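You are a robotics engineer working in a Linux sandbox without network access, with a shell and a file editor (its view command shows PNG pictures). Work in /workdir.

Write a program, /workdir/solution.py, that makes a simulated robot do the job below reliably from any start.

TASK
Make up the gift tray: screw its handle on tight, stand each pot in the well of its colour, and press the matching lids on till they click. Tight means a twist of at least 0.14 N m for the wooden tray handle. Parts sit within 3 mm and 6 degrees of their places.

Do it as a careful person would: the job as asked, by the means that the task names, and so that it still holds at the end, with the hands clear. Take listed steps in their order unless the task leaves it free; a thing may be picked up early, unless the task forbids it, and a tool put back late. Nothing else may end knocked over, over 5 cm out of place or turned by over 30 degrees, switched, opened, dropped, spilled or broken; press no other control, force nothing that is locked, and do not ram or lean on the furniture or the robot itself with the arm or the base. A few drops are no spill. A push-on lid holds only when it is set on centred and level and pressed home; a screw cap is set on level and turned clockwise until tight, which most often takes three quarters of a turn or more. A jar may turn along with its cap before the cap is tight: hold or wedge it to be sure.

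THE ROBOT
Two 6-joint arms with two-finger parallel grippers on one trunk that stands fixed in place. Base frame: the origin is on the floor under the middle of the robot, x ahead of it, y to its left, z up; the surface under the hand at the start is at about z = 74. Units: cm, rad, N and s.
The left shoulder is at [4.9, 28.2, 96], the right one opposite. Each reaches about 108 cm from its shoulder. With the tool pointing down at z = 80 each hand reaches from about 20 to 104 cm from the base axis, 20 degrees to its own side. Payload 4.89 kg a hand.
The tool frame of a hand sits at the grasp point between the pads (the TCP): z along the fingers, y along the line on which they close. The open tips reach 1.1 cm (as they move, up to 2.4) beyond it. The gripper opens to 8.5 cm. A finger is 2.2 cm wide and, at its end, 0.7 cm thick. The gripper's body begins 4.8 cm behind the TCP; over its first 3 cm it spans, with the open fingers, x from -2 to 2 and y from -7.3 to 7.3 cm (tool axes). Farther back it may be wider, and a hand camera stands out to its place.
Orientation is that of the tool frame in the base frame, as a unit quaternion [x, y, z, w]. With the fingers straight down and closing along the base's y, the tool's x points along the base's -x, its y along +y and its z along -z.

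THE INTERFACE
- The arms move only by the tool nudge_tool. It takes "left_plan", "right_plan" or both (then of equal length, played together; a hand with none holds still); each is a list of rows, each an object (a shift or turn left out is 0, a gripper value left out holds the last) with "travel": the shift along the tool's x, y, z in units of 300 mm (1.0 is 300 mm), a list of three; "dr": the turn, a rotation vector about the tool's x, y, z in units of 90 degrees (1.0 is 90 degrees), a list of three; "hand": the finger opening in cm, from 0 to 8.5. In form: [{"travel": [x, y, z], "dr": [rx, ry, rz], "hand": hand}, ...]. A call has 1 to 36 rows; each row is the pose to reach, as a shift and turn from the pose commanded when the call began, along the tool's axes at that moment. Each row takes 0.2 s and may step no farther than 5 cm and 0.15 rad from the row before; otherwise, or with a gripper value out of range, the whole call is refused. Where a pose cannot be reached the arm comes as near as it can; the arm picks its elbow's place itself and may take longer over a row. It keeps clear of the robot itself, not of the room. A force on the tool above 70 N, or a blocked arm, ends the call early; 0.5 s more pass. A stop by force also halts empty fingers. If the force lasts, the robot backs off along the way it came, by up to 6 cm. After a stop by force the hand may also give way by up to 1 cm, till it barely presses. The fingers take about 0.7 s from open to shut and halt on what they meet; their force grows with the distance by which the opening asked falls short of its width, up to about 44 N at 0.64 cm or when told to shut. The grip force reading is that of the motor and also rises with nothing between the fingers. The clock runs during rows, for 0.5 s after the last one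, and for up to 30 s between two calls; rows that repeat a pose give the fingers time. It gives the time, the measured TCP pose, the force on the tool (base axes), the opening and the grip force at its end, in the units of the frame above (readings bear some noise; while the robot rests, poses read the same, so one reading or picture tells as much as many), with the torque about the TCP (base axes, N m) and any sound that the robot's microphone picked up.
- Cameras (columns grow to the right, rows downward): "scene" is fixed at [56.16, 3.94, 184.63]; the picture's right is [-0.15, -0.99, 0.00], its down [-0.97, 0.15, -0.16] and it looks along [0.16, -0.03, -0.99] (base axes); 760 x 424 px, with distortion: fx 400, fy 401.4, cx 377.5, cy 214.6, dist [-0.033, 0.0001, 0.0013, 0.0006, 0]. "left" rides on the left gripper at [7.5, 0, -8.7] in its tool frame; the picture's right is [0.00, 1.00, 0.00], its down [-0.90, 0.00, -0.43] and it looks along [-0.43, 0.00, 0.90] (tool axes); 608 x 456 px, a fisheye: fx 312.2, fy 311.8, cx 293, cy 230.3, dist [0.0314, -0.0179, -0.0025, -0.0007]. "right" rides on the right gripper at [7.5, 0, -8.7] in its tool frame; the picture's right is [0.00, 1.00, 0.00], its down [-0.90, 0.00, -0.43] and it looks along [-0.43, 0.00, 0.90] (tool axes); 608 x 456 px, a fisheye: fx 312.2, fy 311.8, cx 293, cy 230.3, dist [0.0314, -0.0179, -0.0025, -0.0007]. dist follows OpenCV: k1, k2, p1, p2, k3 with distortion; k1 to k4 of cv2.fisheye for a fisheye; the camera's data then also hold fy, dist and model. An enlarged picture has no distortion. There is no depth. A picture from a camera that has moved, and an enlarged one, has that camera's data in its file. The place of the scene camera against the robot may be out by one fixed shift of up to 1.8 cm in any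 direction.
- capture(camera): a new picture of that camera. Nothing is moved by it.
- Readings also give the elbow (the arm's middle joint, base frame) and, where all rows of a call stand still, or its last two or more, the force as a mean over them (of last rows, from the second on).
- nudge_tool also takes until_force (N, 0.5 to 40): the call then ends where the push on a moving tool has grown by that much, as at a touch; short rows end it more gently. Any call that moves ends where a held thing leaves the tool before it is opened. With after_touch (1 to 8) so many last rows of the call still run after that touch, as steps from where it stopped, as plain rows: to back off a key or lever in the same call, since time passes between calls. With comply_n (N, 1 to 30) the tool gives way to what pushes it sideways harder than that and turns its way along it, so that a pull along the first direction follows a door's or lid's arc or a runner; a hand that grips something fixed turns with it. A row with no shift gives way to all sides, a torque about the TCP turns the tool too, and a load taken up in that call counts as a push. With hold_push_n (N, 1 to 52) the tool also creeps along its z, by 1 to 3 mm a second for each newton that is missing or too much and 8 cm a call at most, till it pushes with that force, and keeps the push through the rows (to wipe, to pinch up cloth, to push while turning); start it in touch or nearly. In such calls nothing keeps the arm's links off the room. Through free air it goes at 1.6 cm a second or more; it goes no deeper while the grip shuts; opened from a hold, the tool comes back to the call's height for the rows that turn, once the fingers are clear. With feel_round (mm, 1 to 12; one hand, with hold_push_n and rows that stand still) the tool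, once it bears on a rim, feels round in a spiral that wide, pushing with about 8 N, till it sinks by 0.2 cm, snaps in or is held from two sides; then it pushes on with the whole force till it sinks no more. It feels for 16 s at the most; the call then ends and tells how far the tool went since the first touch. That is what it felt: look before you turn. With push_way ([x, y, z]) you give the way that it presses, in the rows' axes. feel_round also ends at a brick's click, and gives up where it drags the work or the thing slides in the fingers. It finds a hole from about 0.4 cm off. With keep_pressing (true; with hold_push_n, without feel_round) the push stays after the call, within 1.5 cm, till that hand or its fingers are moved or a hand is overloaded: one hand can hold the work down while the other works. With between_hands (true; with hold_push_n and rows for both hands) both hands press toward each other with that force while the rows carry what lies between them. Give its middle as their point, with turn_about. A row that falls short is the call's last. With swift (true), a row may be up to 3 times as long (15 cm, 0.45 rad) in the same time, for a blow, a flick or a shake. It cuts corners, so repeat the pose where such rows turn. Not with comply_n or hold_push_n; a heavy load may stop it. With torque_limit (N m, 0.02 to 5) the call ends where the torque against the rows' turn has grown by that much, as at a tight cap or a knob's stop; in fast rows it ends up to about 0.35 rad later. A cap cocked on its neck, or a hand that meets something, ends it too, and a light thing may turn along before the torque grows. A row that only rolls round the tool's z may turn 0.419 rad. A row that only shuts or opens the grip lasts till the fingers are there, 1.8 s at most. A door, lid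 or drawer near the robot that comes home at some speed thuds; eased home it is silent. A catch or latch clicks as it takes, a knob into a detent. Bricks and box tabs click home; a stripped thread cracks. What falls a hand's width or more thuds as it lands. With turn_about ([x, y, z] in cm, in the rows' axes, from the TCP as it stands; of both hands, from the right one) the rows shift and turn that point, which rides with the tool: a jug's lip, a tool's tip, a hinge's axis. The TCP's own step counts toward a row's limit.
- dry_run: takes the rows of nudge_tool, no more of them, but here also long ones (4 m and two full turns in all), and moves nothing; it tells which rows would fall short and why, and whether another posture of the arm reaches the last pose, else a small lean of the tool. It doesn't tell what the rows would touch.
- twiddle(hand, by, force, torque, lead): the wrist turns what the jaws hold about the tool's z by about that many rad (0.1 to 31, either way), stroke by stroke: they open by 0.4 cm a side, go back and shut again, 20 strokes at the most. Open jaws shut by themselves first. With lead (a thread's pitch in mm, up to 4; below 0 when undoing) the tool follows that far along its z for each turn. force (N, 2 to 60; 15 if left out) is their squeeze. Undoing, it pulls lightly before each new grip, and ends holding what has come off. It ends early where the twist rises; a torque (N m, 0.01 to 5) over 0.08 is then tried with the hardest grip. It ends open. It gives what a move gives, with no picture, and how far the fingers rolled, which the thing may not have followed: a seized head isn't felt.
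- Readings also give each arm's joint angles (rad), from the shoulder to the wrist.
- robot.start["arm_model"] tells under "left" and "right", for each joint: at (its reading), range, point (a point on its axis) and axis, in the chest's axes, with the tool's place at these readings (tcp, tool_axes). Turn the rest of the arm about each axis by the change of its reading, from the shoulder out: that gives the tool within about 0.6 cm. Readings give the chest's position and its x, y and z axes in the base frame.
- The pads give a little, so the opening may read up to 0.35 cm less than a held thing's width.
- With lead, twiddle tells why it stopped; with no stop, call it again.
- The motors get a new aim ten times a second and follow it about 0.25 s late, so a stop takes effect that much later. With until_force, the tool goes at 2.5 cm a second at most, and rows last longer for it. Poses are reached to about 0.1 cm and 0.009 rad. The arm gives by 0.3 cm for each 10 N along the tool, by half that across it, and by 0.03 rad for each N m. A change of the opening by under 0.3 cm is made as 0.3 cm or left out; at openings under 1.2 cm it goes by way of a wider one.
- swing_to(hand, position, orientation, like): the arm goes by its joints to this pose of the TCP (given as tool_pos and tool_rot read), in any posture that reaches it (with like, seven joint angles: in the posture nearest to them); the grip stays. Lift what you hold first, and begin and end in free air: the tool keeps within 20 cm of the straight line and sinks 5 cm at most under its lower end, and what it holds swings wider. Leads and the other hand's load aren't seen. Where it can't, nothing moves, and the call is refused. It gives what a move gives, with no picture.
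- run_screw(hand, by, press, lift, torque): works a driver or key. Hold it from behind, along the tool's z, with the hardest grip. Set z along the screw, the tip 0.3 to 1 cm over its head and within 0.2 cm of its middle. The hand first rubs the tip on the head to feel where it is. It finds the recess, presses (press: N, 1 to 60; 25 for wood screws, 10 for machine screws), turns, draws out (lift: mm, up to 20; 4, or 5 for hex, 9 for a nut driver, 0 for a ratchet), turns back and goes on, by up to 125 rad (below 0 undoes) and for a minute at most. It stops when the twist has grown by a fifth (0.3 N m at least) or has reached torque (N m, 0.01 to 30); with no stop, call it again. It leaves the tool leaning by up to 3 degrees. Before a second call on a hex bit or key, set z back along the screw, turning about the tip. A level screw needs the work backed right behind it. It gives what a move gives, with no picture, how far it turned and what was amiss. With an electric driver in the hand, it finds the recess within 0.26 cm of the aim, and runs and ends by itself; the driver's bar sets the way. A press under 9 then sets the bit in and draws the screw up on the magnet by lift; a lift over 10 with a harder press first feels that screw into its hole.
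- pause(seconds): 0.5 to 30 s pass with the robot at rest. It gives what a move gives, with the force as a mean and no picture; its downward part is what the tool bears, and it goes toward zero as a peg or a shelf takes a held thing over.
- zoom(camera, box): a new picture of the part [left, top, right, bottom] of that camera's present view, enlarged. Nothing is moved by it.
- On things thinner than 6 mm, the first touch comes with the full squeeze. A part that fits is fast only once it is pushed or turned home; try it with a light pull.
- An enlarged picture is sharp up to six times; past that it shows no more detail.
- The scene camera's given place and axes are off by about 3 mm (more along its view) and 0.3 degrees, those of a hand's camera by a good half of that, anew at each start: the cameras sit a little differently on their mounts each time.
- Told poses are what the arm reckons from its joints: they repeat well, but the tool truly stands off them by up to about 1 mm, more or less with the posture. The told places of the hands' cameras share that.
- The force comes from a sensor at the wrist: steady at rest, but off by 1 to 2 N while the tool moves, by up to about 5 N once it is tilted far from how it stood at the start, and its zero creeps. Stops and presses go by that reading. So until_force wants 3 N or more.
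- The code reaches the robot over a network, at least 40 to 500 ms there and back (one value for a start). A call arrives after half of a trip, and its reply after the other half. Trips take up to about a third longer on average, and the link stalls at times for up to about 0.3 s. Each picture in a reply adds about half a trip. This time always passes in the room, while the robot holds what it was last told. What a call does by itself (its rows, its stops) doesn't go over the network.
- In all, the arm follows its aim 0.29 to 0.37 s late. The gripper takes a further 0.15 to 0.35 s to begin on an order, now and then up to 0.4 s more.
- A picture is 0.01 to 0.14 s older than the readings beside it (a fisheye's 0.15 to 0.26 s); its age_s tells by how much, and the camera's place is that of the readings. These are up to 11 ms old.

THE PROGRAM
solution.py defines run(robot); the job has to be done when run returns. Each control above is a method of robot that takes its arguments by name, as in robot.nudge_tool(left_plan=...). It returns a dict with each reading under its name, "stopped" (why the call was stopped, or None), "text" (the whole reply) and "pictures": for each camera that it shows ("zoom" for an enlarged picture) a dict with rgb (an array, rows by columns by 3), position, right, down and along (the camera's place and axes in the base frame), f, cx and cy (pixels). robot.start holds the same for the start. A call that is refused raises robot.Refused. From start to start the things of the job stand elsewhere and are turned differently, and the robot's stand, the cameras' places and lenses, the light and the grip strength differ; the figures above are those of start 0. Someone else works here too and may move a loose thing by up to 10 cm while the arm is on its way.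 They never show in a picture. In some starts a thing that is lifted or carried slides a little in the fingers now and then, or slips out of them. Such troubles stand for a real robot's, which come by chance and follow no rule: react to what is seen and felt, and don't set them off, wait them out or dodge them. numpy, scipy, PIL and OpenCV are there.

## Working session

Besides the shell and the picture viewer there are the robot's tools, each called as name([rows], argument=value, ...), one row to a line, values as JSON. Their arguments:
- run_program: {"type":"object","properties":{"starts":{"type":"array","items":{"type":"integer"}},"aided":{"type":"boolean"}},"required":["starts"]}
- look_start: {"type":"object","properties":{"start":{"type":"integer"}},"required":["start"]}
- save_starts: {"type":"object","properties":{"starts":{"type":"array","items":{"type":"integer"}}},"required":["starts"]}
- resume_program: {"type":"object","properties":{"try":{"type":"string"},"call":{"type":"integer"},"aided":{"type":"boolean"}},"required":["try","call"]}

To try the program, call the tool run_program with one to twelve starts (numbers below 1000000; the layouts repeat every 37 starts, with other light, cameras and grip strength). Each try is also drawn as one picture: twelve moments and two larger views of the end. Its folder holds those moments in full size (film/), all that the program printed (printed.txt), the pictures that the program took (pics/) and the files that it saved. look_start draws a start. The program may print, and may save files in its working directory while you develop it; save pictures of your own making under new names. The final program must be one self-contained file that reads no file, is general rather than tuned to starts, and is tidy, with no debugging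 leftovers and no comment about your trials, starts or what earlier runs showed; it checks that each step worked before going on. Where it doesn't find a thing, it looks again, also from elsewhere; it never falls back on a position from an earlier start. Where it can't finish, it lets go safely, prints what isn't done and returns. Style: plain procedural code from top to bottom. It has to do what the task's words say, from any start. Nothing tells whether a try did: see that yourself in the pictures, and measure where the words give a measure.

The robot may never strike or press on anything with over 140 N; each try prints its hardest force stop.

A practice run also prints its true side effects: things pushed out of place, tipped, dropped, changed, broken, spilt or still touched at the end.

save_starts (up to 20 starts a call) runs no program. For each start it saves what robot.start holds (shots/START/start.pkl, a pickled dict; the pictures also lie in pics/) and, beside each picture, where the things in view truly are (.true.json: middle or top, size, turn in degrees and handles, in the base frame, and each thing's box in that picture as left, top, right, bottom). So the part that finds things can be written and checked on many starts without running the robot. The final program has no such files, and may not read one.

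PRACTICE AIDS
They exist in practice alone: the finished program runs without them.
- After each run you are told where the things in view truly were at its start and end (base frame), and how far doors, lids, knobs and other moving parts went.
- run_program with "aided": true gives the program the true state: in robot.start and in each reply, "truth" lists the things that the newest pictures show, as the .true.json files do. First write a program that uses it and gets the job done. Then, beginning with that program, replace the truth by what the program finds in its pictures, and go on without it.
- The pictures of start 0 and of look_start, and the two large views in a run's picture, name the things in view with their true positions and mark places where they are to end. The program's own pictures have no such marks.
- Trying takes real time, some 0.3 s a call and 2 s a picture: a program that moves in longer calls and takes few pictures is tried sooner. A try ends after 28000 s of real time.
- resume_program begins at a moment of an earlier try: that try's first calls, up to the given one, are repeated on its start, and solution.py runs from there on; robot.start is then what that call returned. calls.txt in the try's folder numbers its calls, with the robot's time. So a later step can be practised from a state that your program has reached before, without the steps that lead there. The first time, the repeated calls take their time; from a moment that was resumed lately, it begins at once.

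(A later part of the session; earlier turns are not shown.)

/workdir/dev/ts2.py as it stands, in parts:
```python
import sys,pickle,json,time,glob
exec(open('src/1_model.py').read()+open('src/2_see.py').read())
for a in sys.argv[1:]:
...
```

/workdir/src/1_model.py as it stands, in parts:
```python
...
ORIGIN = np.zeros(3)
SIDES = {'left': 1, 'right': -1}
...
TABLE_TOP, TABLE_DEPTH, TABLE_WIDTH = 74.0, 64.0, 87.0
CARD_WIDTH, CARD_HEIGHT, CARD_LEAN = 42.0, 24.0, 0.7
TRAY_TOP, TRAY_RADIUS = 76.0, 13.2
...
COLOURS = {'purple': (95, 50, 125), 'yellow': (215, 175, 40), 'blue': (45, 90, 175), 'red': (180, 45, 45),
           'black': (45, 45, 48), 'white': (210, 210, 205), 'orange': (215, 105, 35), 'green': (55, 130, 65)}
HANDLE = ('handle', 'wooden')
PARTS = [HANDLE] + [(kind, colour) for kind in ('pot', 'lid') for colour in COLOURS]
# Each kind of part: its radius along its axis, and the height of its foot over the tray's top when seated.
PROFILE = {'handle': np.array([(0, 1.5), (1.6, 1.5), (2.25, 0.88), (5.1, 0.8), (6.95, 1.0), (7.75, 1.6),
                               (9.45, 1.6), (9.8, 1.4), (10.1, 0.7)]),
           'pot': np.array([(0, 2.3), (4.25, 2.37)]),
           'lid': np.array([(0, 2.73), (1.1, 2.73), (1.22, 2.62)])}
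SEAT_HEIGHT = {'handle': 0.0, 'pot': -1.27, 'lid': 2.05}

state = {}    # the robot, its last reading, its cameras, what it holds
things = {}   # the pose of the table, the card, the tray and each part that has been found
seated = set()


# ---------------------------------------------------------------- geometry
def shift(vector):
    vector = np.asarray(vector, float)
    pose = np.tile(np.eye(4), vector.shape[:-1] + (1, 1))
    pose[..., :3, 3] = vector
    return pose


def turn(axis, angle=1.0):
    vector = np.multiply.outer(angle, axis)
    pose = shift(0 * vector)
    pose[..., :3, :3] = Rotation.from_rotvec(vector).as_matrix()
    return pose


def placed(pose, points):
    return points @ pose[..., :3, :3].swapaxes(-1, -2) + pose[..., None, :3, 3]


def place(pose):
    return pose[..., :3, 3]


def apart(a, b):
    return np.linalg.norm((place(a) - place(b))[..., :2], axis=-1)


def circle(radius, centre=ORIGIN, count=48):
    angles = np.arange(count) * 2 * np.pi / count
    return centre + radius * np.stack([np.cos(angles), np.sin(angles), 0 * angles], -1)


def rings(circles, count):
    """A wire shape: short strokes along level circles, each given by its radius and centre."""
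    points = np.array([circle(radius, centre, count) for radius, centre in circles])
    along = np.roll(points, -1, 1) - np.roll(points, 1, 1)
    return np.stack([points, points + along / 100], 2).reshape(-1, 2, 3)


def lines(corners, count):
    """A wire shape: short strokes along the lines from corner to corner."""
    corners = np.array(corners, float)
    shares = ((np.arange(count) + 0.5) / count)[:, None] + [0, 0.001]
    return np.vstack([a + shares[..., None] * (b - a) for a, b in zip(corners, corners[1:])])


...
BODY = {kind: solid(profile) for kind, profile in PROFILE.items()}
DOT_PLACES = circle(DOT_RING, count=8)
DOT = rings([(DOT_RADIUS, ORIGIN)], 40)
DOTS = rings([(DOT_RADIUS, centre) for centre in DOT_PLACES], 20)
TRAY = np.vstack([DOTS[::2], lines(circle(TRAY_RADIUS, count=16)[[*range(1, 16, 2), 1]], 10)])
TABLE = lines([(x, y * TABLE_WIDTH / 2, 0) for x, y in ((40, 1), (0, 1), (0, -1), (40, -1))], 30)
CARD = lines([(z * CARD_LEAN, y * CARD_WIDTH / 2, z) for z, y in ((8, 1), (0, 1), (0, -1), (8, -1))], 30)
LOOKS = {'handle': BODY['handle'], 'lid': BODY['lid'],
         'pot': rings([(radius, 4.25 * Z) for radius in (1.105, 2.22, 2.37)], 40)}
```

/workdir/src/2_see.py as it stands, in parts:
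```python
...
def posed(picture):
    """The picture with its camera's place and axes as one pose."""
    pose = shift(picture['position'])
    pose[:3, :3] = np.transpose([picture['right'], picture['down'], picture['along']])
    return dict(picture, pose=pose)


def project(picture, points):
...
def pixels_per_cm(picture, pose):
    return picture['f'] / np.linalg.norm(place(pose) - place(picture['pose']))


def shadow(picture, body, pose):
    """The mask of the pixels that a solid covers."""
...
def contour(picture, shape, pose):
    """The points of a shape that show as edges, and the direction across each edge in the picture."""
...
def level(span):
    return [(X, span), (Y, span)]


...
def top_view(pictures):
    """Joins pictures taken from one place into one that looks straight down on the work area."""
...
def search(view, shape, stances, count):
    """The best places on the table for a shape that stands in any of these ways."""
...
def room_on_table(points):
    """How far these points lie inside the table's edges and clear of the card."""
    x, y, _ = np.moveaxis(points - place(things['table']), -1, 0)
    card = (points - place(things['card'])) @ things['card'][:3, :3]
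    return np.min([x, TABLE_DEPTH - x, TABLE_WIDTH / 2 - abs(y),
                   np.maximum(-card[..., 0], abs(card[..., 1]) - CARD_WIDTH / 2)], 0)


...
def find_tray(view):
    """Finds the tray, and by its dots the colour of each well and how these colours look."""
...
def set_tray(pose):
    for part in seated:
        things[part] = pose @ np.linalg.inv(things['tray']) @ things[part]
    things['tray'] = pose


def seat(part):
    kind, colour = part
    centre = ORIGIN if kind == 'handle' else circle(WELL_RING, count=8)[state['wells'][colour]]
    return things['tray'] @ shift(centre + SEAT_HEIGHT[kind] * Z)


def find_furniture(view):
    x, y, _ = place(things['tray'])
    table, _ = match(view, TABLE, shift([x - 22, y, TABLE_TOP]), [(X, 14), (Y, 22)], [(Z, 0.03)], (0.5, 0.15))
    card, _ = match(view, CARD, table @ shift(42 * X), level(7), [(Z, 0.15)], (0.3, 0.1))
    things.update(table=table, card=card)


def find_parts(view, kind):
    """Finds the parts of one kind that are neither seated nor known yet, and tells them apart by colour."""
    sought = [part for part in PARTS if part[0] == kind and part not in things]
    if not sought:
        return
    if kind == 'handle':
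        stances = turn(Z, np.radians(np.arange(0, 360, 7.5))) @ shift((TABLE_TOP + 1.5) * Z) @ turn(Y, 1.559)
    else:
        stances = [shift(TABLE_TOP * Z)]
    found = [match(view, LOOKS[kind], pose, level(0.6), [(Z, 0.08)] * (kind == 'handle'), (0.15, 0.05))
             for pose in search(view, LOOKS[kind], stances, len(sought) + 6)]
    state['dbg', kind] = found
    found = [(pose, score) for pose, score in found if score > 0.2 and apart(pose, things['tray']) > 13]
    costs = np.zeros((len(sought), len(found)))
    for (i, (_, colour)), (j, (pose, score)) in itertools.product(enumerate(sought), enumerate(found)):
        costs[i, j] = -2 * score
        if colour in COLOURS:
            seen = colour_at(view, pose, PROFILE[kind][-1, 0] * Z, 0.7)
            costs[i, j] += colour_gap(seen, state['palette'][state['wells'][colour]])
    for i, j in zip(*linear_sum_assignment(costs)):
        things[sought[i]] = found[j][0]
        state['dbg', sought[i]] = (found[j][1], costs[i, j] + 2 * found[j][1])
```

```bash
cd /workdir && python3 - <<'E'
s=open('src/1_model.py').read()
s=s.replace("(2.25, 0.88), (5.1, 0.8), (6.95, 1.0), (7.75, 1.6),\n                               (9.45, 1.6)","(2.25, 0.88), (3.7, 0.84), (5.1, 0.8), (6.95, 1.0),\n                               (7.75, 1.6), (9.45, 1.6)")
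s=s.replace("""for radius in (1.105, 2.22, 2.37)], 40)}
""","""for radius in (1.105, 2.22, 2.37)], 40)}
FAR_LOOKS = dict(LOOKS, pot=rings([(radius, 4.25 * Z) for radius in (1.105, 2.1)], 40))
DOWN = turn(Y, np.pi)
SPINS = turn(Z, np.radians(np.arange(0, 360, 4)))
""")
s=s.replace("""def apart(a, b):""","""def rotation_vector(pose):
    return Rotation.from_matrix(pose[..., :3, :3]).as_rotvec()


def slant(pose):
    \"\"\"The angle between a pose's z and the vertical.\"\"\"
    return np.arccos(np.clip(pose[2, 2], -1, 1))


def apart(a, b):""")
s=s.replace("""
state = {}    # the robot, its last reading, its cameras, what it holds
things = {}   # the pose of the table, the card, the tray and each part that has been found
seated = set()
""","""
# For each kind: its width, the opening that passes round it, and the opening asked to hold it.
WIDTH = {'handle': 3.2, 'pot': 4.6, 'lid': 5.44}
OPENING = {'handle': 4.8, 'pot': 6.0, 'lid': 6.5}
SQUEEZE = {'handle': 2.4, 'pot': 4.0, 'lid': 4.9}

state = {}      # the robot, its last reading and its cameras
things = {}     # the pose of the table, the card, the tray and each part that has been found
loads = {}      # for a hand that holds a part: the part and its pose in the tool's frame
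seated = set()  # parts that sit in their places
done = set()    # parts that also are tight or have clicked
""")
open('src/1_model.py','w').write(s)
s=open('src/2_see.py').read()
s=s.replace("match(view, LOOKS[kind], pose, level(0.6)","match(view, FAR_LOOKS[kind], pose, level(0.6)").replace("search(view, LOOKS[kind], stances","search(view, FAR_LOOKS[kind], stances")
s=s.replace("""    found = [(pose, score) for pose, score in found if score > 0.2 and apart(pose, things['tray']) > 13]""","""    found = [(pose, score) for pose, score in found if score > FAR_SCORE[kind] and apart(pose, things['tray']) > 13]""")
s=s.replace("""def find_parts(view, kind):""","""FAR_SCORE = {'handle': 0.38, 'pot': 0.33, 'lid': 0.45}


def find_parts(view, kind):""")
open('src/2_see.py','w').write(s)
E
cat > src/3_move.py <<'E'

# ---------------------------------------------------------------- room and reach

def finger_reach(gap):
    """How far the fingertips stand out beyond the TCP."""
    return np.sqrt(5.715 ** 2 - (gap / 2 - 0.6) ** 2) - 3.32


def hand_points(gap):
    """Points on the outside of the gripper and its camera, in the tool's frame."""
    half, tip = gap / 2, finger_reach(gap)
    finger = lines([(1.1, half, tip), (1.1, half + 0.7, tip)], 1)[:, 0].tolist()
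    finger += [(1.1, half, tip), (1.1, half + 0.7, tip), (0.7, half + 1.3, tip - 0.7)]
    finger += lines([(0.7, half + 1.3, tip - 0.7), (1.4, half + 3.3, tip - 4.2),
                     (1.4, min(7.0, 6.1 + 0.14 * gap), -6 - 0.33 * gap)], 6)[:, 0].tolist()
    palm = [(2, y, -4.8) for y in (0, 2, 4)]
    gripper = np.vstack([np.array(finger + palm) * [x, y, 1] for x in (-1, 0, 1) for y in (-1, 1)])
    boxes = list(itertools.product((-5.5, -3.3, 6.3, 8, 9.8), (-2, 0, 2), (-8.3, -11.7)))
    return np.vstack([gripper, boxes, circle(3.8, -10.3 * Z, 12), circle(4.5, -17 * Z, 12), circle(6, -24 * Z, 12)])


def clearances(poses, points, skip=()):
    """For each pose, how near these points come to the table, the card, the tray and each bit of each part."""
    cloud = placed(poses, points)
    x, y, z = np.moveaxis(cloud, -1, 0)
    gaps = [z - TABLE_TOP]
    if 'card' in things:
        behind, aside, up = np.moveaxis(placed(np.linalg.inv(things['card']), cloud), -1, 0)
        gaps.append(np.max([0.8 * (up * CARD_LEAN - behind), abs(aside) - CARD_WIDTH / 2, up - CARD_HEIGHT], 0) - 0.7)
    cylinders = [(place(things['tray']), TRAY_RADIUS, TRAY_TOP)] if 'tray' in things else []
    for part in PARTS:
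        if part in things and part not in skip:
            for height, radius in PROFILE[part[0]]:
                centre = placed(things[part], height * Z)[0]
                cylinders.append((centre, radius, centre[2] + radius * np.sin(slant(things[part]))))
    for centre, radius, top in cylinders:
        if x.min() - radius - 4 < centre[0] < x.max() + radius + 4 and \
                y.min() - radius - 4 < centre[1] < y.max() + radius + 4:
            gaps.append(np.maximum(np.hypot(x - centre[0], y - centre[1]) - radius, z - top))
    return np.min(gaps, -1).T


def arm_base(side):
    return np.array([6, 42 * SIDES[side], 96])


def posture(side, poses):
    """The arm's spare reach, the roll of its wrist and the height of the forearm's end at these tool poses."""
    mirror = np.array([1, SIDES[side], 1])
    along, across = poses[..., :3, 2] * mirror, poses[..., :3, 0] * mirror
    wrist = (place(poses) - arm_base(side)) * mirror - 24.2 * along
    distance = np.maximum(np.linalg.norm(wrist[..., :2], axis=-1), 13.5)
    heading = np.arctan2(wrist[..., 1], wrist[..., 0]) + np.arcsin(13.4 / distance)
    ahead = turn(Z, heading)[..., :3, :3]
    link = np.cross(ahead[..., 1], along)
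    link /= np.linalg.norm(link, axis=-1, keepdims=True)
    end = wrist + 10 * link
    spare = 81.7 - np.hypot(np.sum(end * ahead[..., 0], -1), end[..., 2])
    roll = np.arctan2(np.sum(np.cross(link, across) * along, -1), np.sum(link * across, -1))
    return spare, roll, end[..., 2] + arm_base(side)[2]


def within_reach(side, poses):
    """The poses, drawn toward the arm's base where they lie beyond its reach."""
    for _ in range(3):
        inward = (arm_base(side) - place(poses)) * [1, 1, 0]
        missing = np.maximum(0.4 - posture(side, poses)[0], 0)
        poses = shift(inward * (missing / np.linalg.norm(inward, axis=-1))[..., None]) @ poses
    return poses


def best_pose(side, poses, gap, skip=()):
    """The cost and the index of the tool pose that leaves the most room and reach. An impossible one costs inf."""
    spare, roll, forearm = posture(side, poses)
    spare = np.minimum(spare, posture(side, shift(3 * Z) @ poses)[0])
    costs = 2 * np.exp(-np.maximum(spare, 0) / 2) + 0.03 * roll ** 2 + 0.1 * abs(roll - posture(side, tool(side))[1])
    able = (spare > 0.5) & (abs(roll) < 2.75) & (forearm > TABLE_TOP + 11.5) & (poses[:, 2, 2] < -0.35)
    costs[~able] = np.inf
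    if able.any():
        room = clearances(poses[able], hand_points(gap), skip)
        costs[able] += np.where(room.min(1) > 0.1, np.exp(-room / 0.6).sum(1), np.inf)
    return costs.min(), costs.argmin()


# ---------------------------------------------------------------- moving

def act(control, **arguments):
    reply = getattr(state['robot'], control)(**arguments)
    if 'left_tool_pos' in reply:
        state['reading'] = reply
    state['clicks'] += 'snap' in str(reply.get('heard'))
    return reply


def tool(side):
    position, quaternion = state['reading'][side + '_tool_pos'], state['reading'][side + '_tool_rot']
    return shift(position + state['offset'][side]) @ turn(Rotation.from_quat(quaternion).as_rotvec())


def finger_gap(side):
    return state['reading'][side + '_finger_gap']


def set_fingers(side, gap):
    act('nudge_tool', **{side + '_plan': [{'hand': gap}] * 3})


def holds(side, kind):
    return SQUEEZE[kind] + 0.2 < finger_gap(side) < WIDTH[kind] + 0.3


def follow(side, path, touch=None):
    """Moves through these poses. With touch (N) it stops where it meets something, and tells whether it did."""
    poses = [tool(side)]
    for goal in path:
        start = poses[-1]
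        way, twist = place(goal) - place(start), rotation_vector(np.linalg.inv(start) @ goal)
        count = np.ceil(max(np.linalg.norm(way) / 4, np.linalg.norm(twist) / 0.125, 1))
        poses += [shift(share * way) @ start @ turn(twist, share) for share in np.arange(1, count + 1) / count]
    poses = within_reach(side, np.array(poses[1:]))
    for first in range(0, len(poses), 22):
        plan = [{'travel': (place(row) / 30).tolist(), 'dr': (rotation_vector(row) / (np.pi / 2)).tolist()}
                for row in np.linalg.inv(tool(side)) @ poses[first:first + 22]]
        stopped = act('nudge_tool', **{side + '_plan': plan}, **({'until_force': touch} if touch else {}))['stopped']
        if side in loads and not holds(side, loads[side][0][0]):
            raise RuntimeError('the %s %s slipped out of the fingers' % loads.pop(side)[0][::-1])
        if stopped and touch:
            return True
        if stopped:
            raise RuntimeError('the %s arm was stopped: %s' % (side, stopped))
    return False


def blend(start, goal, bulge, laps):
    """Poses from start to goal on a line that bulges sideways; the yaw and the lean change evenly."""
    ends = []
    for pose in (start, goal):
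        quaternion = Rotation.from_matrix((pose @ DOWN)[:3, :3]).as_quat()
        yaw = 2 * np.arctan2(quaternion[2], quaternion[3])
        ends.append(np.array([*place(pose), *rotation_vector(turn(Z, -yaw) @ pose @ DOWN), yaw]))
    change = ends[1] - ends[0]
    change[6] = (change[6] + np.pi) % (2 * np.pi) - np.pi + 2 * np.pi * laps
    count = max((np.linalg.norm(change[:3]) + 2 * abs(bulge)) / 3, np.linalg.norm(change[3:]) / 0.12, 1)
    shares = np.linspace(0, 1, int(np.ceil(count)) + 1)[:, None]
    values = ends[0] + shares * change
    values[:, :3] += bulge * np.sin(np.pi * shares) * np.cross(Z, change[:3]) / (np.linalg.norm(change[:2]) + 1e-6)
    return shift(values[:, :3]) @ turn(Z, values[:, 6]) @ turn(values[:, 3:6]) @ DOWN


def aloft(side, poses, points, height):
    """The poses, raised until these points are that high above the table."""
    missing = np.maximum(TABLE_TOP + height - placed(poses, points)[..., 2].min(-1), 0)
    return within_reach(side, shift(missing[..., None] * Z) @ poses)


def travel(side, goal):
    """Goes to the goal, or to a free place right above it, on the lowest way that is clear."""
    points, skip = hand_points(finger_gap(side)), []
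    if side in loads:
        part, held = loads[side]
        points, skip = np.vstack([points, placed(held, BODY[part[0]][[0, -1], ::6].reshape(-1, 3))]), [part]
    for height, bulge, laps in itertools.product((7, 10, 14, 20, 28), (0, 7, -7, 14, -14), (0, 1, -1)):
        path = aloft(side, blend(tool(side), goal, bulge, laps), points, height)
        roll = posture(side, path)[1]
        if abs(roll[1:]).max() < 2.9 and abs(np.diff(roll)).max() < 1 and clearances(path, points, skip).min() > 1.2:
            break
    else:
        raise RuntimeError('the %s arm has no clear way' % side)
    if np.linalg.norm(place(path[0]) - place(tool(side))) > 0.5:
        follow(side, path[:1])
    follow(side, path[1:])
    low = aloft(side, goal[None], points, 7)
    low = low if clearances(low, points, skip).min() > 0.6 else path[-1:]
    if np.linalg.norm(place(low[0]) - place(tool(side))) > 0.08:
        follow(side, low)


def lower(side, goal, beyond, care):
    """Comes straight down on the goal, slowly for the last few cm (care), and on beyond it until it touches.

    Gives the height above the goal at which it touched something, or None.
    """
    start = place(tool(side))[2] - place(goal)[2]
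    heights = [*np.arange(start, care, -1.5)[1:], *np.linspace(care, -beyond, int((care + beyond) / 0.2) + 1)]
    if follow(side, shift(np.outer(heights, Z)) @ goal, touch=4):
        return place(tool(side))[2] - place(goal)[2]
    return None


def press(side, force):
    act('nudge_tool', **{side + '_plan': [{}] * 6}, hold_push_n=force, keep_pressing=True,
        push_way=(-tool(side)[2, :3]).tolist())


def park(side):
    goal = shift([36, 46 * SIDES[side], 102]) @ DOWN
    if np.linalg.norm(place(goal) - place(tool(side))) > 2:
        travel(side, goal)


def other(side):
    return 'left' if side == 'right' else 'right'

E
cat > src/4_look.py <<'E'

# ---------------------------------------------------------------- looking

def corrected(picture, camera):
    picture = posed(picture)
    return dict(picture, pose=shift(state['offset'][camera]) @ picture['pose'] @ state['error'][camera])


def look(side, *clouds):
    """An enlarged picture from a hand's camera that shows all these points."""
    lens = state['lens'][side]
    pixels = project(dict(lens, pose=tool(side) @ lens['mount']), np.vstack([c.reshape(-1, 3) for c in clouds]))
    size = np.array(lens['rgb'].shape[1::-1])
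    low = np.clip(pixels.min(0) - 35, 0, size - 100)
    high = np.clip(pixels.max(0) + 35, low + 100, size)
    return corrected(act('zoom', camera=side, box=[int(v) for v in (*low, *high)])['pictures']['zoom'], side)


def whole(part, pose=None):
    return placed(things[part] if pose is None else pose, BODY[part[0]])


def read_view(view):
    if 'tray' not in things or state['tray lost']:
        state['tray lost'] = not find_tray(view)
    if 'tray' in things and 'table' not in things:
        find_furniture(view)
    if 'tray' in things:
        for kind in PROFILE:
            find_parts(view, kind)


def survey():
    """Finds the tray and all loose parts with the scene camera, and what that misses with the hands' cameras."""
    for side in SIDES:
        park(side)
    for part in set(PARTS) - seated:
        things.pop(part, None)
    state['tray lost'] = True
    height, width = state['lens']['scene']['rgb'].shape[:2]
    boxes = [[x, y, x + width // 2 + 10, y + height // 2 + 10]
             for x in (0, width // 2 - 10) for y in (0, height // 2 - 10)]
    read_view(top_view([corrected(act('zoom', camera='scene', box=box)['pictures']['zoom'], 'scene') for box in boxes]))
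    for side, x, y in (('left', 72, 25), ('right', 72, -28), ('left', 72, 0), ('left', 88, 32), ('right', 88, -35)):
        if not state['tray lost'] and all(part in things for part in PARTS):
            break
        set_fingers(side, 8.5)
        travel(side, shift([x, y, 102]) @ DOWN)
        read_view(top_view([corrected(act('capture', camera=side)['pictures'][side], side)]))
        park(side)
    if state['tray lost']:
        raise RuntimeError('the tray is not to be seen')


def sight_dots(side, yaw, way, lean):
    """Looks at the tray from one side, and gives the picture, the dots' pixels and which dots were seen."""
    outward = place(things['tray']) - arm_base(side)
    heading = np.arctan2(outward[1], outward[0])
    leaning = turn(turn(Z, heading + way)[:3, 1], -lean)
    travel(side, shift(place(things['tray'])) @ leaning @ turn(Z, heading + yaw) @ DOWN @ shift([-3, 0, -13]))
    picture = look(side, placed(things['tray'], circle(6.5)))
    pose, score = match(picture, DOTS, things['tray'], level(2.8), [(Z, 0.1)], (0.3, 0.1))
    if score < 0.2:
        raise RuntimeError('the tray is not where it was')
    dots = [match(picture, DOT, pose @ shift(centre), level(0.4), steps=(0.08, 0.02, 0.005)) for centre in DOT_PLACES]
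    return picture, np.array([project(picture, place(dot)) for dot, _ in dots]), np.array([s > 0.35 for _, s in dots])


def dot_errors(values, sightings):
    """The misfit of a camera's error (six values) and a tray's shift and turn (four values), in units of its noise."""
    dots = placed(shift(values[6:9]) @ things['tray'] @ turn(Z, values[9]), DOT_PLACES)
    errors = [values[:3] / 0.2, values[3:6] / 0.005]
    for picture, pixels, seen in sightings:
        picture = dict(picture, pose=picture['pose'] @ shift(values[:3]) @ turn(values[3:6]))
        errors.append((project(picture, dots) - pixels)[seen].ravel() / pixels_per_cm(picture, things['tray']) / 0.02)
    return np.concatenate(errors)


def calibrate(side):
    """Finds how a hand's camera truly sits, from views of the tray, and brings it into line with the other cameras."""
    park(other(side))
    sightings = [sight_dots(side, *view)
                 for view in ((0, 0, 0), (1.5, 0, 0.45), (2.4, 1.2, 0.3), (-0.8, 0, 0.3), (-2.2, -1.2, 0.3))]
    fit = least_squares(dot_errors, np.zeros(10), args=[sightings], loss='soft_l1', x_scale='jac')
    if len(fit.fun) < 50 or np.median(abs(fit.fun)) > 1.5:
        raise RuntimeError('the views of the tray do not agree')
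    state['error'][side] = shift(fit.x[:3]) @ turn(fit.x[3:6])
    slip = fit.x[6:9] * ([0, 0, 0] if state['calibrated'] else [1, 1, 0])
    for name in things:
        things[name] = shift(slip) @ things[name]
    set_tray(things['tray'] @ turn(Z, fit.x[9]))
    state['offset']['scene'] = state['offset']['scene'] + slip
    state['offset'][side] = slip - fit.x[6:9]
    state['calibrated'].add(side)


def hidden_by(picture, poses):
    mask = np.zeros(picture['rgb'].shape[:2], np.uint8)
    for part, pose in poses:
        mask |= shadow(picture, BODY[part[0]], pose)
    return cv2.dilate(mask, np.ones((7, 7), np.uint8))


def in_hand(side):
    return [(loads[side][0], tool(side) @ loads[side][1])] if side in loads else []


def see_tray(side, picture):
    hidden = hidden_by(picture, [(part, things[part]) for part in seated] + in_hand(side))
    pose, score = match(picture, DOTS, things['tray'], level(0.9), [(Z, 0.08)], hidden=hidden)
    if score < 0.3:
        raise RuntimeError('the tray is not where it was')
    set_tray(pose)


def see_part(side, picture, part, span):
    """Corrects the place of a part that rests at a known height."""
    turns = [(Z, 0.15)] if slant(things[part]) > 1 else []
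    hidden = hidden_by(picture, in_hand(side))
    pose, score = match(picture, LOOKS[part[0]], things[part], level(span), turns, hidden=hidden)
    if score < 0.28:
        raise RuntimeError('the %s %s is not where it was' % part[::-1])
    things[part] = pose


def see_load(side, picture):
    """Corrects the pose of a held part if it has clearly slid or swung between the fingers."""
    part, held = loads[side]
    hand, shape = tool(side), LOOKS[part[0]]
    x, y, z = hand[:3, :3].T
    still, still_score = match(picture, shape, hand @ held, [(x, 0.05), (y, 0.1)], steps=(0.05, 0.015))
    slid, slid_score = match(picture, shape, hand @ held, [(x, 0.9), (y, 0.1), (z, 1.2)], [(y, 0.25)])
    if max(still_score, slid_score) < 0.2:
        raise RuntimeError('the %s %s is not seen between the fingers' % part[::-1])
    loads[side] = part, np.linalg.inv(hand) @ (slid if slid_score > still_score + 0.06 else still)

E
cat > src/5_job.py <<'E'

# ---------------------------------------------------------------- planning

def grasps(kind, last):
    """Tool poses in a part's own frame, each with a cost. Only some suit the last move, that to its seat."""
    tip, options = finger_reach(WIDTH[kind]), []
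    if kind == 'handle':
        tilts = (-55, -45, -65) if last else (-90, -70, -110, -55, 110, 125, 135, -45, 90)
        for rank, tilt in enumerate(np.radians(tilts)):
            for bite in (0.85, 0.3):
                grasp = shift(8.6 * Z) @ DOWN @ turn(Y, tilt) @ shift((bite - tip) * Z)
                options.append((grasp, 0.1 * rank + 2 * (bite < 0.5)))
        return options
    for tilt in np.radians((0, 8, -8, 15, -15, 22, -22, 30)):
        slope = np.sin(tilt)
        if kind == 'pot':
            grasp = shift(3.3 * Z) @ DOWN @ turn(Y, tilt) @ shift((1.25 - tip) * Z)
        else:
            height = 0.17 + (1.1 - 0.9 * abs(slope)) * abs(slope)
            grasp = shift(height * Z) @ DOWN @ turn(Y, tilt) @ shift([0.9 * slope, 0, -tip])
        options.append((grasp, max(1.5 * tilt, -3 * tilt)))
    return options


def plan_move(part, source, target, last):
    """The cheapest way to take a part from one pose to another: its cost, the hand and the grasp."""
    best, gap = (np.inf, None, None), OPENING[part[0]]
    for side, (grasp, cost) in itertools.product(SIDES, grasps(part[0], last)):
        pick_cost, spin = best_pose(side, source @ SPINS @ grasp, gap, [part])
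        if cost + pick_cost < best[0]:
            cost += pick_cost + best_pose(side, target @ SPINS @ grasp, gap, [part])[0]
            if cost < best[0]:
                best = cost, side, SPINS[spin] @ grasp
    return best


def free_spots(part):
    """Poses on the bare table for a part to wait in, the roomiest and nearest to both arms first."""
    kind = part[0]
    if kind == 'handle':
        stances = turn(Z, np.radians(np.arange(0, 360, 30))) @ shift([-5, 0, 1.5]) @ turn(Y, 1.559)
    else:
        stances = np.eye(4)[None]
    grid = [(x, y, 0) for x in np.arange(4, 40, 2) for y in np.arange(-40, 41, 2)]
    poses = (shift(place(things['table']) + grid)[:, None] @ stances).reshape(-1, 4, 4)
    outline = BODY[kind][[0, len(BODY[kind]) // 2, -1], ::10].reshape(-1, 3)
    poses = poses[room_on_table(placed(poses, outline)).min(1) > 3]
    room = clearances(shift(-4 * Z) @ poses, outline, [part])[:, 1:].min(1)
    reach = np.max([np.linalg.norm(place(poses) - arm_base(side), axis=1) for side in SIDES], 0)
    order = np.argsort(np.maximum(reach - 85, 0) / 5 - np.minimum(room, 5))
    return poses[order[room[order] > 1.2]]


def plan_relay(part):
    """A way to a spot on the table from which the part can be taken on to its seat."""
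    options = []
    for spot in free_spots(part)[:150]:
        if all(apart(spot, tried) > 4 or spot[:3, 2] @ tried[:3, 2] < 0.9 for *_, tried in options):
            onward = plan_move(part, spot, seat(part), True)[0]
            cost, side, grasp = plan_move(part, things[part], spot, False) if onward < np.inf else (onward, None, None)
            options.append((cost + onward, side, grasp, spot))
            if sum(option[0] < np.inf for option in options) == 5:
                break
    return min(options, key=lambda option: option[0], default=(np.inf, None, None, None))


def fingertip(tilt):
    """The pose of a shut hand whose lowest edge rests on the origin."""
    return DOWN @ turn(Y, tilt) @ shift([1.1 * np.sign(tilt), 0, -finger_reach(0)])


# ---------------------------------------------------------------- handling

def pick_up(side, part, grasp):
    kind = part[0]
    park(other(side))
    travel(side, things[part] @ grasp)
    set_fingers(side, OPENING[kind])
    see_part(side, look(side, whole(part)), part, 1.8)
    goal = things[part] @ grasp
    follow(side, [shift((place(tool(side))[2] - place(goal)[2]) * Z) @ goal])
    if (lower(side, goal, 0, 0.4) or 0) > 0.3:
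        raise RuntimeError('the fingers met something above the %s %s' % part[::-1])
    see_part(side, look(side, whole(part)), part, 0.6)
    if apart(things[part] @ grasp, tool(side)) > 0.15:
        follow(side, [things[part] @ grasp], touch=4)
    set_fingers(side, SQUEEZE[kind])
    if not holds(side, kind):
        raise RuntimeError('the fingers missed the %s %s' % part[::-1])
    held = np.linalg.inv(tool(side)) @ things[part]
    loads[side] = part, shift(-held[1, 3] * Y) @ held
    seated.discard(part)


def target_of(part, spot):
    if spot is not None:
        return spot
    return things['pot', part[1]] @ shift((SEAT_HEIGHT['lid'] - SEAT_HEIGHT['pot']) * Z) if part[0] == 'lid' else seat(part)


def pose_to_set_down(side, target):
    part, held = loads[side]
    poses = target @ SPINS @ np.linalg.inv(held)
    cost, spin = best_pose(side, poses, OPENING[part[0]], [part])
    if cost == np.inf:
        raise RuntimeError('there is no room to set down the %s %s' % part[::-1])
    return poses[spin]


def let_go(side):
    part, held = loads.pop(side)
    things[part] = tool(side) @ held
    set_fingers(side, OPENING[part[0]])
    if part == HANDLE:
        follow(side, [tool(side) @ shift(-4 * Z)])


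def set_down(side, spot=None):
    """Sets the held part on a spot on the table, or else on its seat, and lets go once it has sunk all the way."""
    part = loads[side][0]
    kind = part[0]
    for nudge in (ORIGIN, ORIGIN, 0.2 * X, -0.2 * X, 0.2 * Y, -0.2 * Y):
        goal = pose_to_set_down(side, target_of(part, spot))
        travel(side, shift(4 * Z) @ goal if kind == 'handle' else goal @ shift([-3.5, 0, -6.5]))
        load = whole(*in_hand(side)[0])
        if spot is not None:
            picture = look(side, load)
        elif kind == 'lid':
            picture = look(side, load, whole(('pot', part[1])))
        else:
            picture = look(side, load, placed(things['tray'], DOTS))
        see_load(side, picture)
        if spot is None and kind == 'lid':
            see_part(side, picture, ('pot', part[1]), 0.9)
        elif spot is None:
            see_tray(side, picture)
        goal = pose_to_set_down(side, target_of(part, spot))
        goal = shift(goal[:3, :3] @ nudge * [1, 1, 0]) @ goal
        travel(side, goal)
        height = lower(side, goal, 0.8, 1.8)
        if height is not None and height < (0.7 if kind == 'handle' else 0.45):
            let_go(side)
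            return
    raise RuntimeError('the %s %s does not go down into its place' % part[::-1])


def check_seat(side, part):
    """Looks whether a part that was let go sits in its place."""
    target = target_of(part, None)
    travel(side, tool(side))
    picture = look(side, whole(part, target))
    pose, score = match(picture, LOOKS[part[0]], target, level(0.9) + [(Z, 0.3)])
    things[part] = pose
    if score < 0.28 or apart(pose, target) > (0.7 if part == HANDLE else 0.35):
        raise RuntimeError('the %s %s does not sit in its place' % part[::-1])
    things[part] = match(picture, LOOKS[part[0]], target, level(0.5))[0]
    seated.add(part)


def bring(part):
    """Takes a part to its seat, by way of a spot on the table where no one grasp serves both ends."""
    for _ in range(3):
        cost, side, grasp = plan_move(part, things[part], seat(part), True)
        spot = None
        if cost > 12:
            relay = plan_relay(part)
            if relay[0] < cost:
                cost, side, grasp, spot = relay
        if cost == np.inf:
            break
        pick_up(side, part, grasp)
        set_down(side, spot)
        if spot is None:
            check_seat(side, part)
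            return
        things[part] = spot
    raise RuntimeError('there is no way to bring the %s %s to its place' % part[::-1])


def screw_tight():
    """One hand holds the tray down by its rim while the other screws the handle home."""
    rim = things['tray'] @ turn(Z, np.radians(np.arange(22.5, 360, 45))) @ shift(11.3 * X) @ turn(Z, np.pi)
    over_knob = shift(9.5 * Z) @ SPINS @ DOWN
    options = []
    for side in SIDES:
        holds_ = rim[(rim[:, 1, 3] - things['tray'][1, 3]) * SIDES[side] < -3] @ fingertip(np.radians(-30))
        hold_cost, k = best_pose(other(side), shift(0.5 * Z) @ holds_, 0)
        cost, spin = best_pose(side, things['tray'] @ over_knob, OPENING['handle'], [HANDLE])
        options.append((cost + hold_cost / 4, side, holds_[k], over_knob[spin]))
    cost, side, hold, grasp = min(options, key=lambda option: option[0])
    if cost == np.inf:
        raise RuntimeError('the handle is out of reach')
    holder = other(side)
    park(side)
    set_fingers(holder, 0)
    travel(holder, hold)
    height = lower(holder, hold, 0.8, 0.8)
    if height is None or height > 0.6:
        raise RuntimeError('the rim of the tray is not where it was')
    press(holder, 20)
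    set_fingers(side, OPENING['handle'] + 0.6)
    travel(side, shift(4.5 * Z) @ things['tray'] @ grasp)
    see_tray(side, look(side, placed(things['tray'], DOTS)))
    goal = things['tray'] @ grasp
    follow(side, [shift(4.5 * Z) @ goal])
    if lower(side, goal, 0, 0.2) is not None:
        raise RuntimeError('the fingers met something above the handle')
    stops = 0
    for _ in range(8):
        reply = act('twiddle', hand=side, by=12, force=15, torque=0.25, lead=0.8)
        stops = stops + 1 if 'torque asked' in str(reply['stopped']) else 0
        if stops == 2:
            break
    set_fingers(side, OPENING['handle'] + 0.6)
    follow(side, [shift(5 * Z) @ tool(side)])
    park(side)
    follow(holder, [shift(5 * Z) @ tool(holder)])
    if stops < 2:
        raise RuntimeError('the handle does not get tight')


def press_home(part):
    """Presses on the middle of a lid with the shut fingers, harder and harder, until it clicks."""
    top = things[part] @ shift(PROFILE['lid'][-1, 0] * Z)
    options = []
    for side, tilt in itertools.product(SIDES, np.radians((0, 10, -10, 20, -20, 30))):
        poses = top @ SPINS @ fingertip(tilt)
        cost, spin = best_pose(side, poses, 0, [part, ('pot', part[1])])
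        options.append((cost + 2 * abs(tilt) + apart(tool(side), top) / 10, side, poses[spin]))
    cost, side, goal = min(options, key=lambda option: option[0])
    if cost == np.inf:
        raise RuntimeError('the %s lid is out of reach' % part[1])
    park(other(side))
    set_fingers(side, 0)
    travel(side, goal)
    height = lower(side, goal, 0.8, 0.6)
    for force in (12, 20, 30, 40, 52):
        if state['clicks'] == 0 and height is not None and height < 0.6:
            press(side, force)
    follow(side, [shift(3 * Z) @ tool(side)])
    if state['clicks'] == 0:
        seated.discard(part)
        raise RuntimeError('the %s lid does not click' % part[1])


def fit_part(part):
    if part not in things:
        raise RuntimeError('the %s %s is not to be seen' % part[::-1])
    state['clicks'] = 0
    if part not in seated:
        bring(part)
    if part == HANDLE:
        screw_tight()
    elif part[0] == 'lid' and state['clicks'] == 0:
        press_home(part)
    done.add(part)


def clear_hands():
    """Sets down whatever is still held, opens the fingers and takes both arms away."""
    for side in SIDES:
        if side in loads:
            part, held = loads[side]
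            for spot in free_spots(part)[:200]:
                if best_pose(side, spot @ SPINS @ np.linalg.inv(held), OPENING[part[0]], [part])[0] < np.inf:
                    set_down(side, spot)
                    break
        set_fingers(side, max(finger_gap(side), OPENING['pot']))
        park(side)


def run(robot):
    for record in (state, things, loads, seated, done):
        record.clear()
    cameras = ('scene', *SIDES)
    state.update(robot=robot, reading=robot.start, clicks=0, calibrated=set(),
                 offset={camera: ORIGIN for camera in cameras}, error={camera: np.eye(4) for camera in cameras},
                 lens={camera: posed(robot.start['pictures'][camera]) for camera in cameras})
    for side in SIDES:
        state['lens'][side]['mount'] = np.linalg.inv(tool(side)) @ state['lens'][side]['pose']
    surveyed = False
    for part in PARTS:
        for _ in range(5):
            if part in done or part[0] == 'lid' and ('pot', part[1]) not in done:
                break
            try:
                if not surveyed:
                    clear_hands()
                    survey()
                    surveyed = True
                for side in SIDES:
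                    if side not in state['calibrated']:
                        calibrate(side)
                fit_part(part)
            except (RuntimeError, robot.Refused) as trouble:
                print('Trying again:', trouble)
                surveyed = False
    clear_hands()
    undone = ['%s %s' % part[::-1] for part in PARTS if part not in done]
    print('Not done: ' + ', '.join(undone) if undone else 'The gift tray is made up.')
E
cat > dev/debug.py <<'E'


# ======== development logging (not part of the final program)
import pickle as _pk, time as _tm, sys as _sys, traceback as _tb
_log = open('log.txt', 'w'); _n = [0, 0]; _t0 = _tm.time()
def _say(*a):
    print(*a, file=_log); _log.flush()
def _fmt(p):
    return '%s z%s' % (np.round(place(p), 2).tolist(), np.round(p[:3, 2], 3).tolist())
_act = act
def act(control, **k):
    r = _act(control, **k); _n[0] += 1
    side = k.get('hand') or k.get('camera') or ('left' if 'left_plan' in k else 'right')
    if control in ('zoom', 'capture'):
        pic = list(r['pictures'].values())[0]; pic['n'] = _n[0]
        return r
    who = [f.name for f in _tb.extract_stack()[-5:-1]]
    _say('  #%d' % _n[0], r['time_s'], '/'.join(who[-3:]), side, r[side + '_tool_pos'], 'F', r[side + '_contact_force'], 'gap', r[side + '_finger_gap'], r[side + '_gripper_force'],
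         r.get('heard', ''), r.get('fingers rolled', ''), (r['stopped'] or '')[:110])
    return r
_match = match
def match(picture, shape, pose, *a, **k):
    t = _tm.time(); out, score = _match(picture, shape, pose, *a, **k)
    who = _sys._getframe(1).f_code.co_name
    if 'n' in picture and shape is not DOT:
        _say('  match #%d' % picture['n'], who, 'score %.2f' % score, _fmt(out), 'moved', np.round(place(out) - place(pose), 2).tolist(), '%.1fs' % (_tm.time() - t))
        im = np.ascontiguousarray((255 * (picture['rgb'][:, :, ::-1] / 255.) ** .7).astype(np.uint8))
        pts = contour(picture, shape, out)[0]
        if len(pts):
            for u in project(picture, placed(out, pts)):
                cv2.circle(im, tuple(np.round(np.clip(u, -999, 9999) * 8).astype(int).tolist()), 10, (0, 255, 255), -1, cv2.LINE_AA, 3)
        _n[1] += 1
        cv2.imwrite('m%04d_%03d_%s.jpg' % (picture['n'], _n[1], who), im)
        _pk.dump(dict(picture=dict(picture, rgb=cv2.imencode('.png', picture['rgb'])[1]), pose=pose, out=out, score=score, things=dict(things), loads=dict(loads), seated=set(seated),
                      tools={s: tool(s) for s in SIDES}), open('m%04d_%03d_%s.pk' % (picture['n'], _n[1], who), 'wb'))
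    return out, score
_read_view = read_view
def read_view(view):
    before = dict(things); _read_view(view)
    im = (255 * (np.clip(view['rgb'][:, :, ::-1], 0, 255) / 255.) ** .7).astype(np.uint8).copy()
    for n, p in things.items():
        sh = {'tray': TRAY, 'table': TABLE, 'card': CARD}.get(n) if isinstance(n, str) else LOOKS[n[0]]
        pts = contour(view, sh, p)[0][::3]
        if len(pts):
            for u in project(view, placed(p, pts)): cv2.circle(im, tuple(np.round(u * 8).astype(int).tolist()), 6, (0, 255, 255), -1, cv2.LINE_AA, 3)
        if not isinstance(n, str) and n not in seated: cv2.putText(im, n[1], tuple((project(view, place(p)) + [-15, 38]).astype(int).tolist()), 0, .6, (255, 0, 255), 2)
    cv2.imwrite('view%04d.jpg' % _n[0], im)
    _pk.dump(dict(view=dict(view, edges=None, rgb=cv2.imencode('.png', np.clip(view['rgb'] + .5, 0, 255).astype(np.uint8))[1]), before=before, things=dict(things), seated=set(seated), state={k: v for k, v in state.items() if k in ('wells', 'palette')}), open('view%04d.pk' % _n[0], 'wb'))
    _say('VIEW #%d' % _n[0], 'missing', [p for p in PARTS if p not in things], {k: [round(s, 2) for _, s in state.get(('dbg', k), [])] for k in PROFILE})
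def _wrap(name):
    f = globals()[name]
    def g(*a, **k):
        _say(name.upper(), *[x for x in a if isinstance(x, (str, tuple))], 'real %.0f' % (_tm.time() - _t0))
        try:
            return f(*a, **k)
        except Exception as e:
            if not hasattr(e, 'said'):
                e.said = 1; _say('TROUBLE #%d in' % _n[0], name, repr(e))
            raise
    globals()[name] = g
for _name in ('survey', 'calibrate', 'fit_part', 'pick_up', 'set_down', 'check_seat', 'screw_tight', 'press_home', 'clear_hands', 'plan_relay'):
    _wrap(_name)
_plan_move = plan_move
def plan_move(part, source, target, last):
    r = _plan_move(part, source, target, last)
    if _sys._getframe(1).f_code.co_name == 'bring':
        _say('  plan', part, 'cost %.1f' % r[0], r[1], None if r[2] is None else 'tilt %.0f' % np.degrees(np.arctan2(r[2][2, 0], -r[2][2, 2])))
    return r
_run = run
def run(robot):
    _run(robot)
    _say('END real %.0f' % (_tm.time() - _t0), state['reading']['time_s'], state['offset'], {k: (np.round(place(v), 3), np.round(rotation_vector(v), 4)) for k, v in state['error'].items()})
E
cat > dev/build.sh <<'E'
#!/bin/sh
cd /workdir; cat src/[0-9]*.py > dev/final.py
if [ "$1" = final ]; then cp dev/final.py solution.py; else cat dev/final.py dev/debug.py > solution.py; fi
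python3 -m py_compile solution.py && wc -l dev/final.py
E
chmod +x dev/build.sh; dev/build.sh
cat > dev/tp.py <<'E'
# offline planning test on the saved starts (true places)
import sys,pickle,json,time
exec(open('dev/final.py').read())
import os; sys.path.insert(0,'dev'); import kin
for a in sys.argv[1:]:
    i=int(a);state.clear();things.clear();seated.clear();t0=time.time()
    s=pickle.load(open(f'shots/{i}/start.pkl','rb'))
    state.update(reading={'left_tool_pos':[36,46,102],'right_tool_pos':[36,-46,102],'left_tool_rot':[0,1,0,0],'right_tool_rot':[0,1,0,0]},offset={c:ORIGIN for c in SIDES})
    view=top_view([posed(s['pictures']['scene'])])
    state['tray lost']=True;read_view(view)
    d={}
    for c in ('scene','left','right'): d.update({t['name']:t for t in json.load(open(f'shots/{i}/pics/000_{c}.true.json'))['things']})
    off=np.array([*d['wooden gift tray']['centre'][:2],76])-place(things['tray'])
    miss=[p for p in PARTS if p not in things]
    for n in things: things[n]=shift(off)@things[n]
    for k,f in (('pot','%s band pot'),('lid','%s pot lid')):
        for c in COLOURS:
            if f%c in d: things[k,c]=shift([*d[f%c]['centre'][:2],74])
    out=[]
    for part in PARTS:
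        if part in things:
            cost,side,g=plan_move(part,things[part],seat(part),True)
            txt='%.0f%s%s'%(cost,(side or '-')[0],'' if g is None else '%+.0f'%np.degrees(np.arctan2(g[2,0],-g[2,2])))
            if cost>12:
                r=plan_relay(part);txt+='>%.0f%s'%(r[0],(r[1] or '-')[0])
            out.append(txt)
        else: out.append('?')
        things[part]=seat(part)
    print(i,' '.join(out),'%.0fs'%(time.time()-t0),len(miss))
E
python3 dev/tp.py 0 1 2 3 4 5 6 7 8 9 2>&1 | tail -30
```

```text
1008 dev/final.py
0 1r-55 0l-0 1l-0 1l-8 2l-22 4l-22 1r-8 1l-0 1l-0 2r-8 3l-8 4r-22 5l-22 2r+22 2r-0 2r-8 2r+15 6s 1
1 1r-55 2l-15 1l-0 0l-0 1l-8 0l-0 0l-0 1l-0 3l-8 2r+15 2r-15 2r-0 1l-0 2r-0 3r+30 4r-22 4l+30 5s 2
2 1r-55 1r-8 2l+22 0r-0 0l-0 0l-0 1l-0 1l-8 4l+30 2r-8 2r-0 2r-0 2r+8 2r-0 2r-8 3r-22 4l+30 5s 1
3 1r-55 0l-0 1l-0 1r-0 3l-22 0r-0 2r-22 0r-0 1l-0 2r-0 1r-0 3r+30 2r-0 2r-0 1r-0 2r-0 2r+15 6s 1
4 ? 2l-15 2l+22 0r-0 0l-0 1r-0 1l-0 2l-22 4l+30 2r-15 2r-0 2r-8 2r+8 2r-0 3r-22 2l-8 5l+30 6s 3
5 1r-55 2l-15 1l+15 0r-0 0l-0 1l-0 1l-8 1l-0 2r-8 2r-8 2r-0 2r-0 2r+8 2r-0 2r-0 3r-8 4r+30 7s 2
6 1r-55 1r-0 3l+30 1l-8 0l-0 1r-0 0r-0 1r-8 2r-8 3r-22 1r-0 2r-0 2r-0 2r-0 2r-0 3r-8 3r+30 6s 1
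7 3r-55 2r-15 1r-0 1l-0 1l-0 0l-0 2r-15 1l-0 1r-0 2r-15 2r-0 2r-0 2r+8 ? 1r-0 2r-0 2r+8 5s 1
8 3r-55 1l-8 1l-8 1l-8 0l-0 0l-0 1l-0 1l-8 3l-8 2r-8 2r-0 2r-0 2l-0 3r-8 2l-0 4r-22 4r+30 5s 1
9 1r-55 2l-15 2l-8 0r-0 2l-15 0l-0 0l-0 1l-0 3l-8 3r-22 1r-0 2r-8 2r+8 1r-0 2r-0 2l-0 3r+30 6s 1
```

```bash
cd /workdir && dev/build.sh && python3 dev/tp.py 10 11 12 13 14 15 16 17 18 19 2>&1 | tail -30
```

```text
1008 dev/final.py
10 1r-55 0l-0 0l-0 0l-0 1l-0 1l-8 2l-15 2l-15 2l+15 2r-0 2r+8 2r-0 2l-0 4r-22 6r+30 3r-22 3r-8 5s 2
11 1r-55 2l-22 0r-0 1l-0 0l-0 0l-0 2l-15 1l-8 6l+30 2r-8 2r-8 2r-0 2r-0 2r-0 3r-22 3l-22 4r+30 5s 0
12 1r-55 2l-15 2l-22 0l-0 0l-0 1l-0 1l-0 1l-8 5l-15 3r-22 2r-0 2r-0 2r+8 2r-0 2l-0 3l-22 inf->7r 6s 0
13 1r-65 1r-0 2l+30 1l-8 0l-0 0l-0 1l-0 1l-8 3r+30 2r-0 2r-0 2r-8 2l-0 2r-0 2r-0 3r-8 3r+30 5s 1
14 1r-55 1l-8 1l-0 0l-0 0l-0 0l-0 1l-0 1l-0 2l-8 3r+30 2r-0 2r-0 2l-0 2l-15 3r+30 3l-15 4l+30 5s 2
15 1r-55 2l-15 0r-0 0r-0 0l-0 0l-0 1l-0 1l-0 3r-8 2r-0 2r-0 2r-15 2r-0 2r-0 2r-0 3l-8 3r+30 5s 0
16 1l-55 2l-15 1l+15 1l-8 0l-0 0l-0 1l-0 1l-8 4l-15 2r-8 1r-0 2r-0 2r-0 2r-0 2l-0 3r+22 3r+30 5s 0
17 1r-55 2l-15 1l+15 1l-0 0l-0 1l-0 1l-0 1l-0 3l-8 3r-22 2r-0 2r-0 2r+8 2r-0 3r+30 3l-15 4l+30 5s 1
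18 1r-55 2l-15 1l+15 0l-0 0l-0 1l-0 1l-0 1l-8 4l-15 3r-22 2r-8 3r-22 2l-0 2l-8 3l-22 4l+30 6l+30 5s 0
19 1r-55 1r-0 3r+30 0r-0 0l-0 0r-0 1r-8 2l+22 3r-8 2r-8 1r-0 2r-0 2r+8 2r-0 2r-0 3r-8 3r+30 5s 0
```

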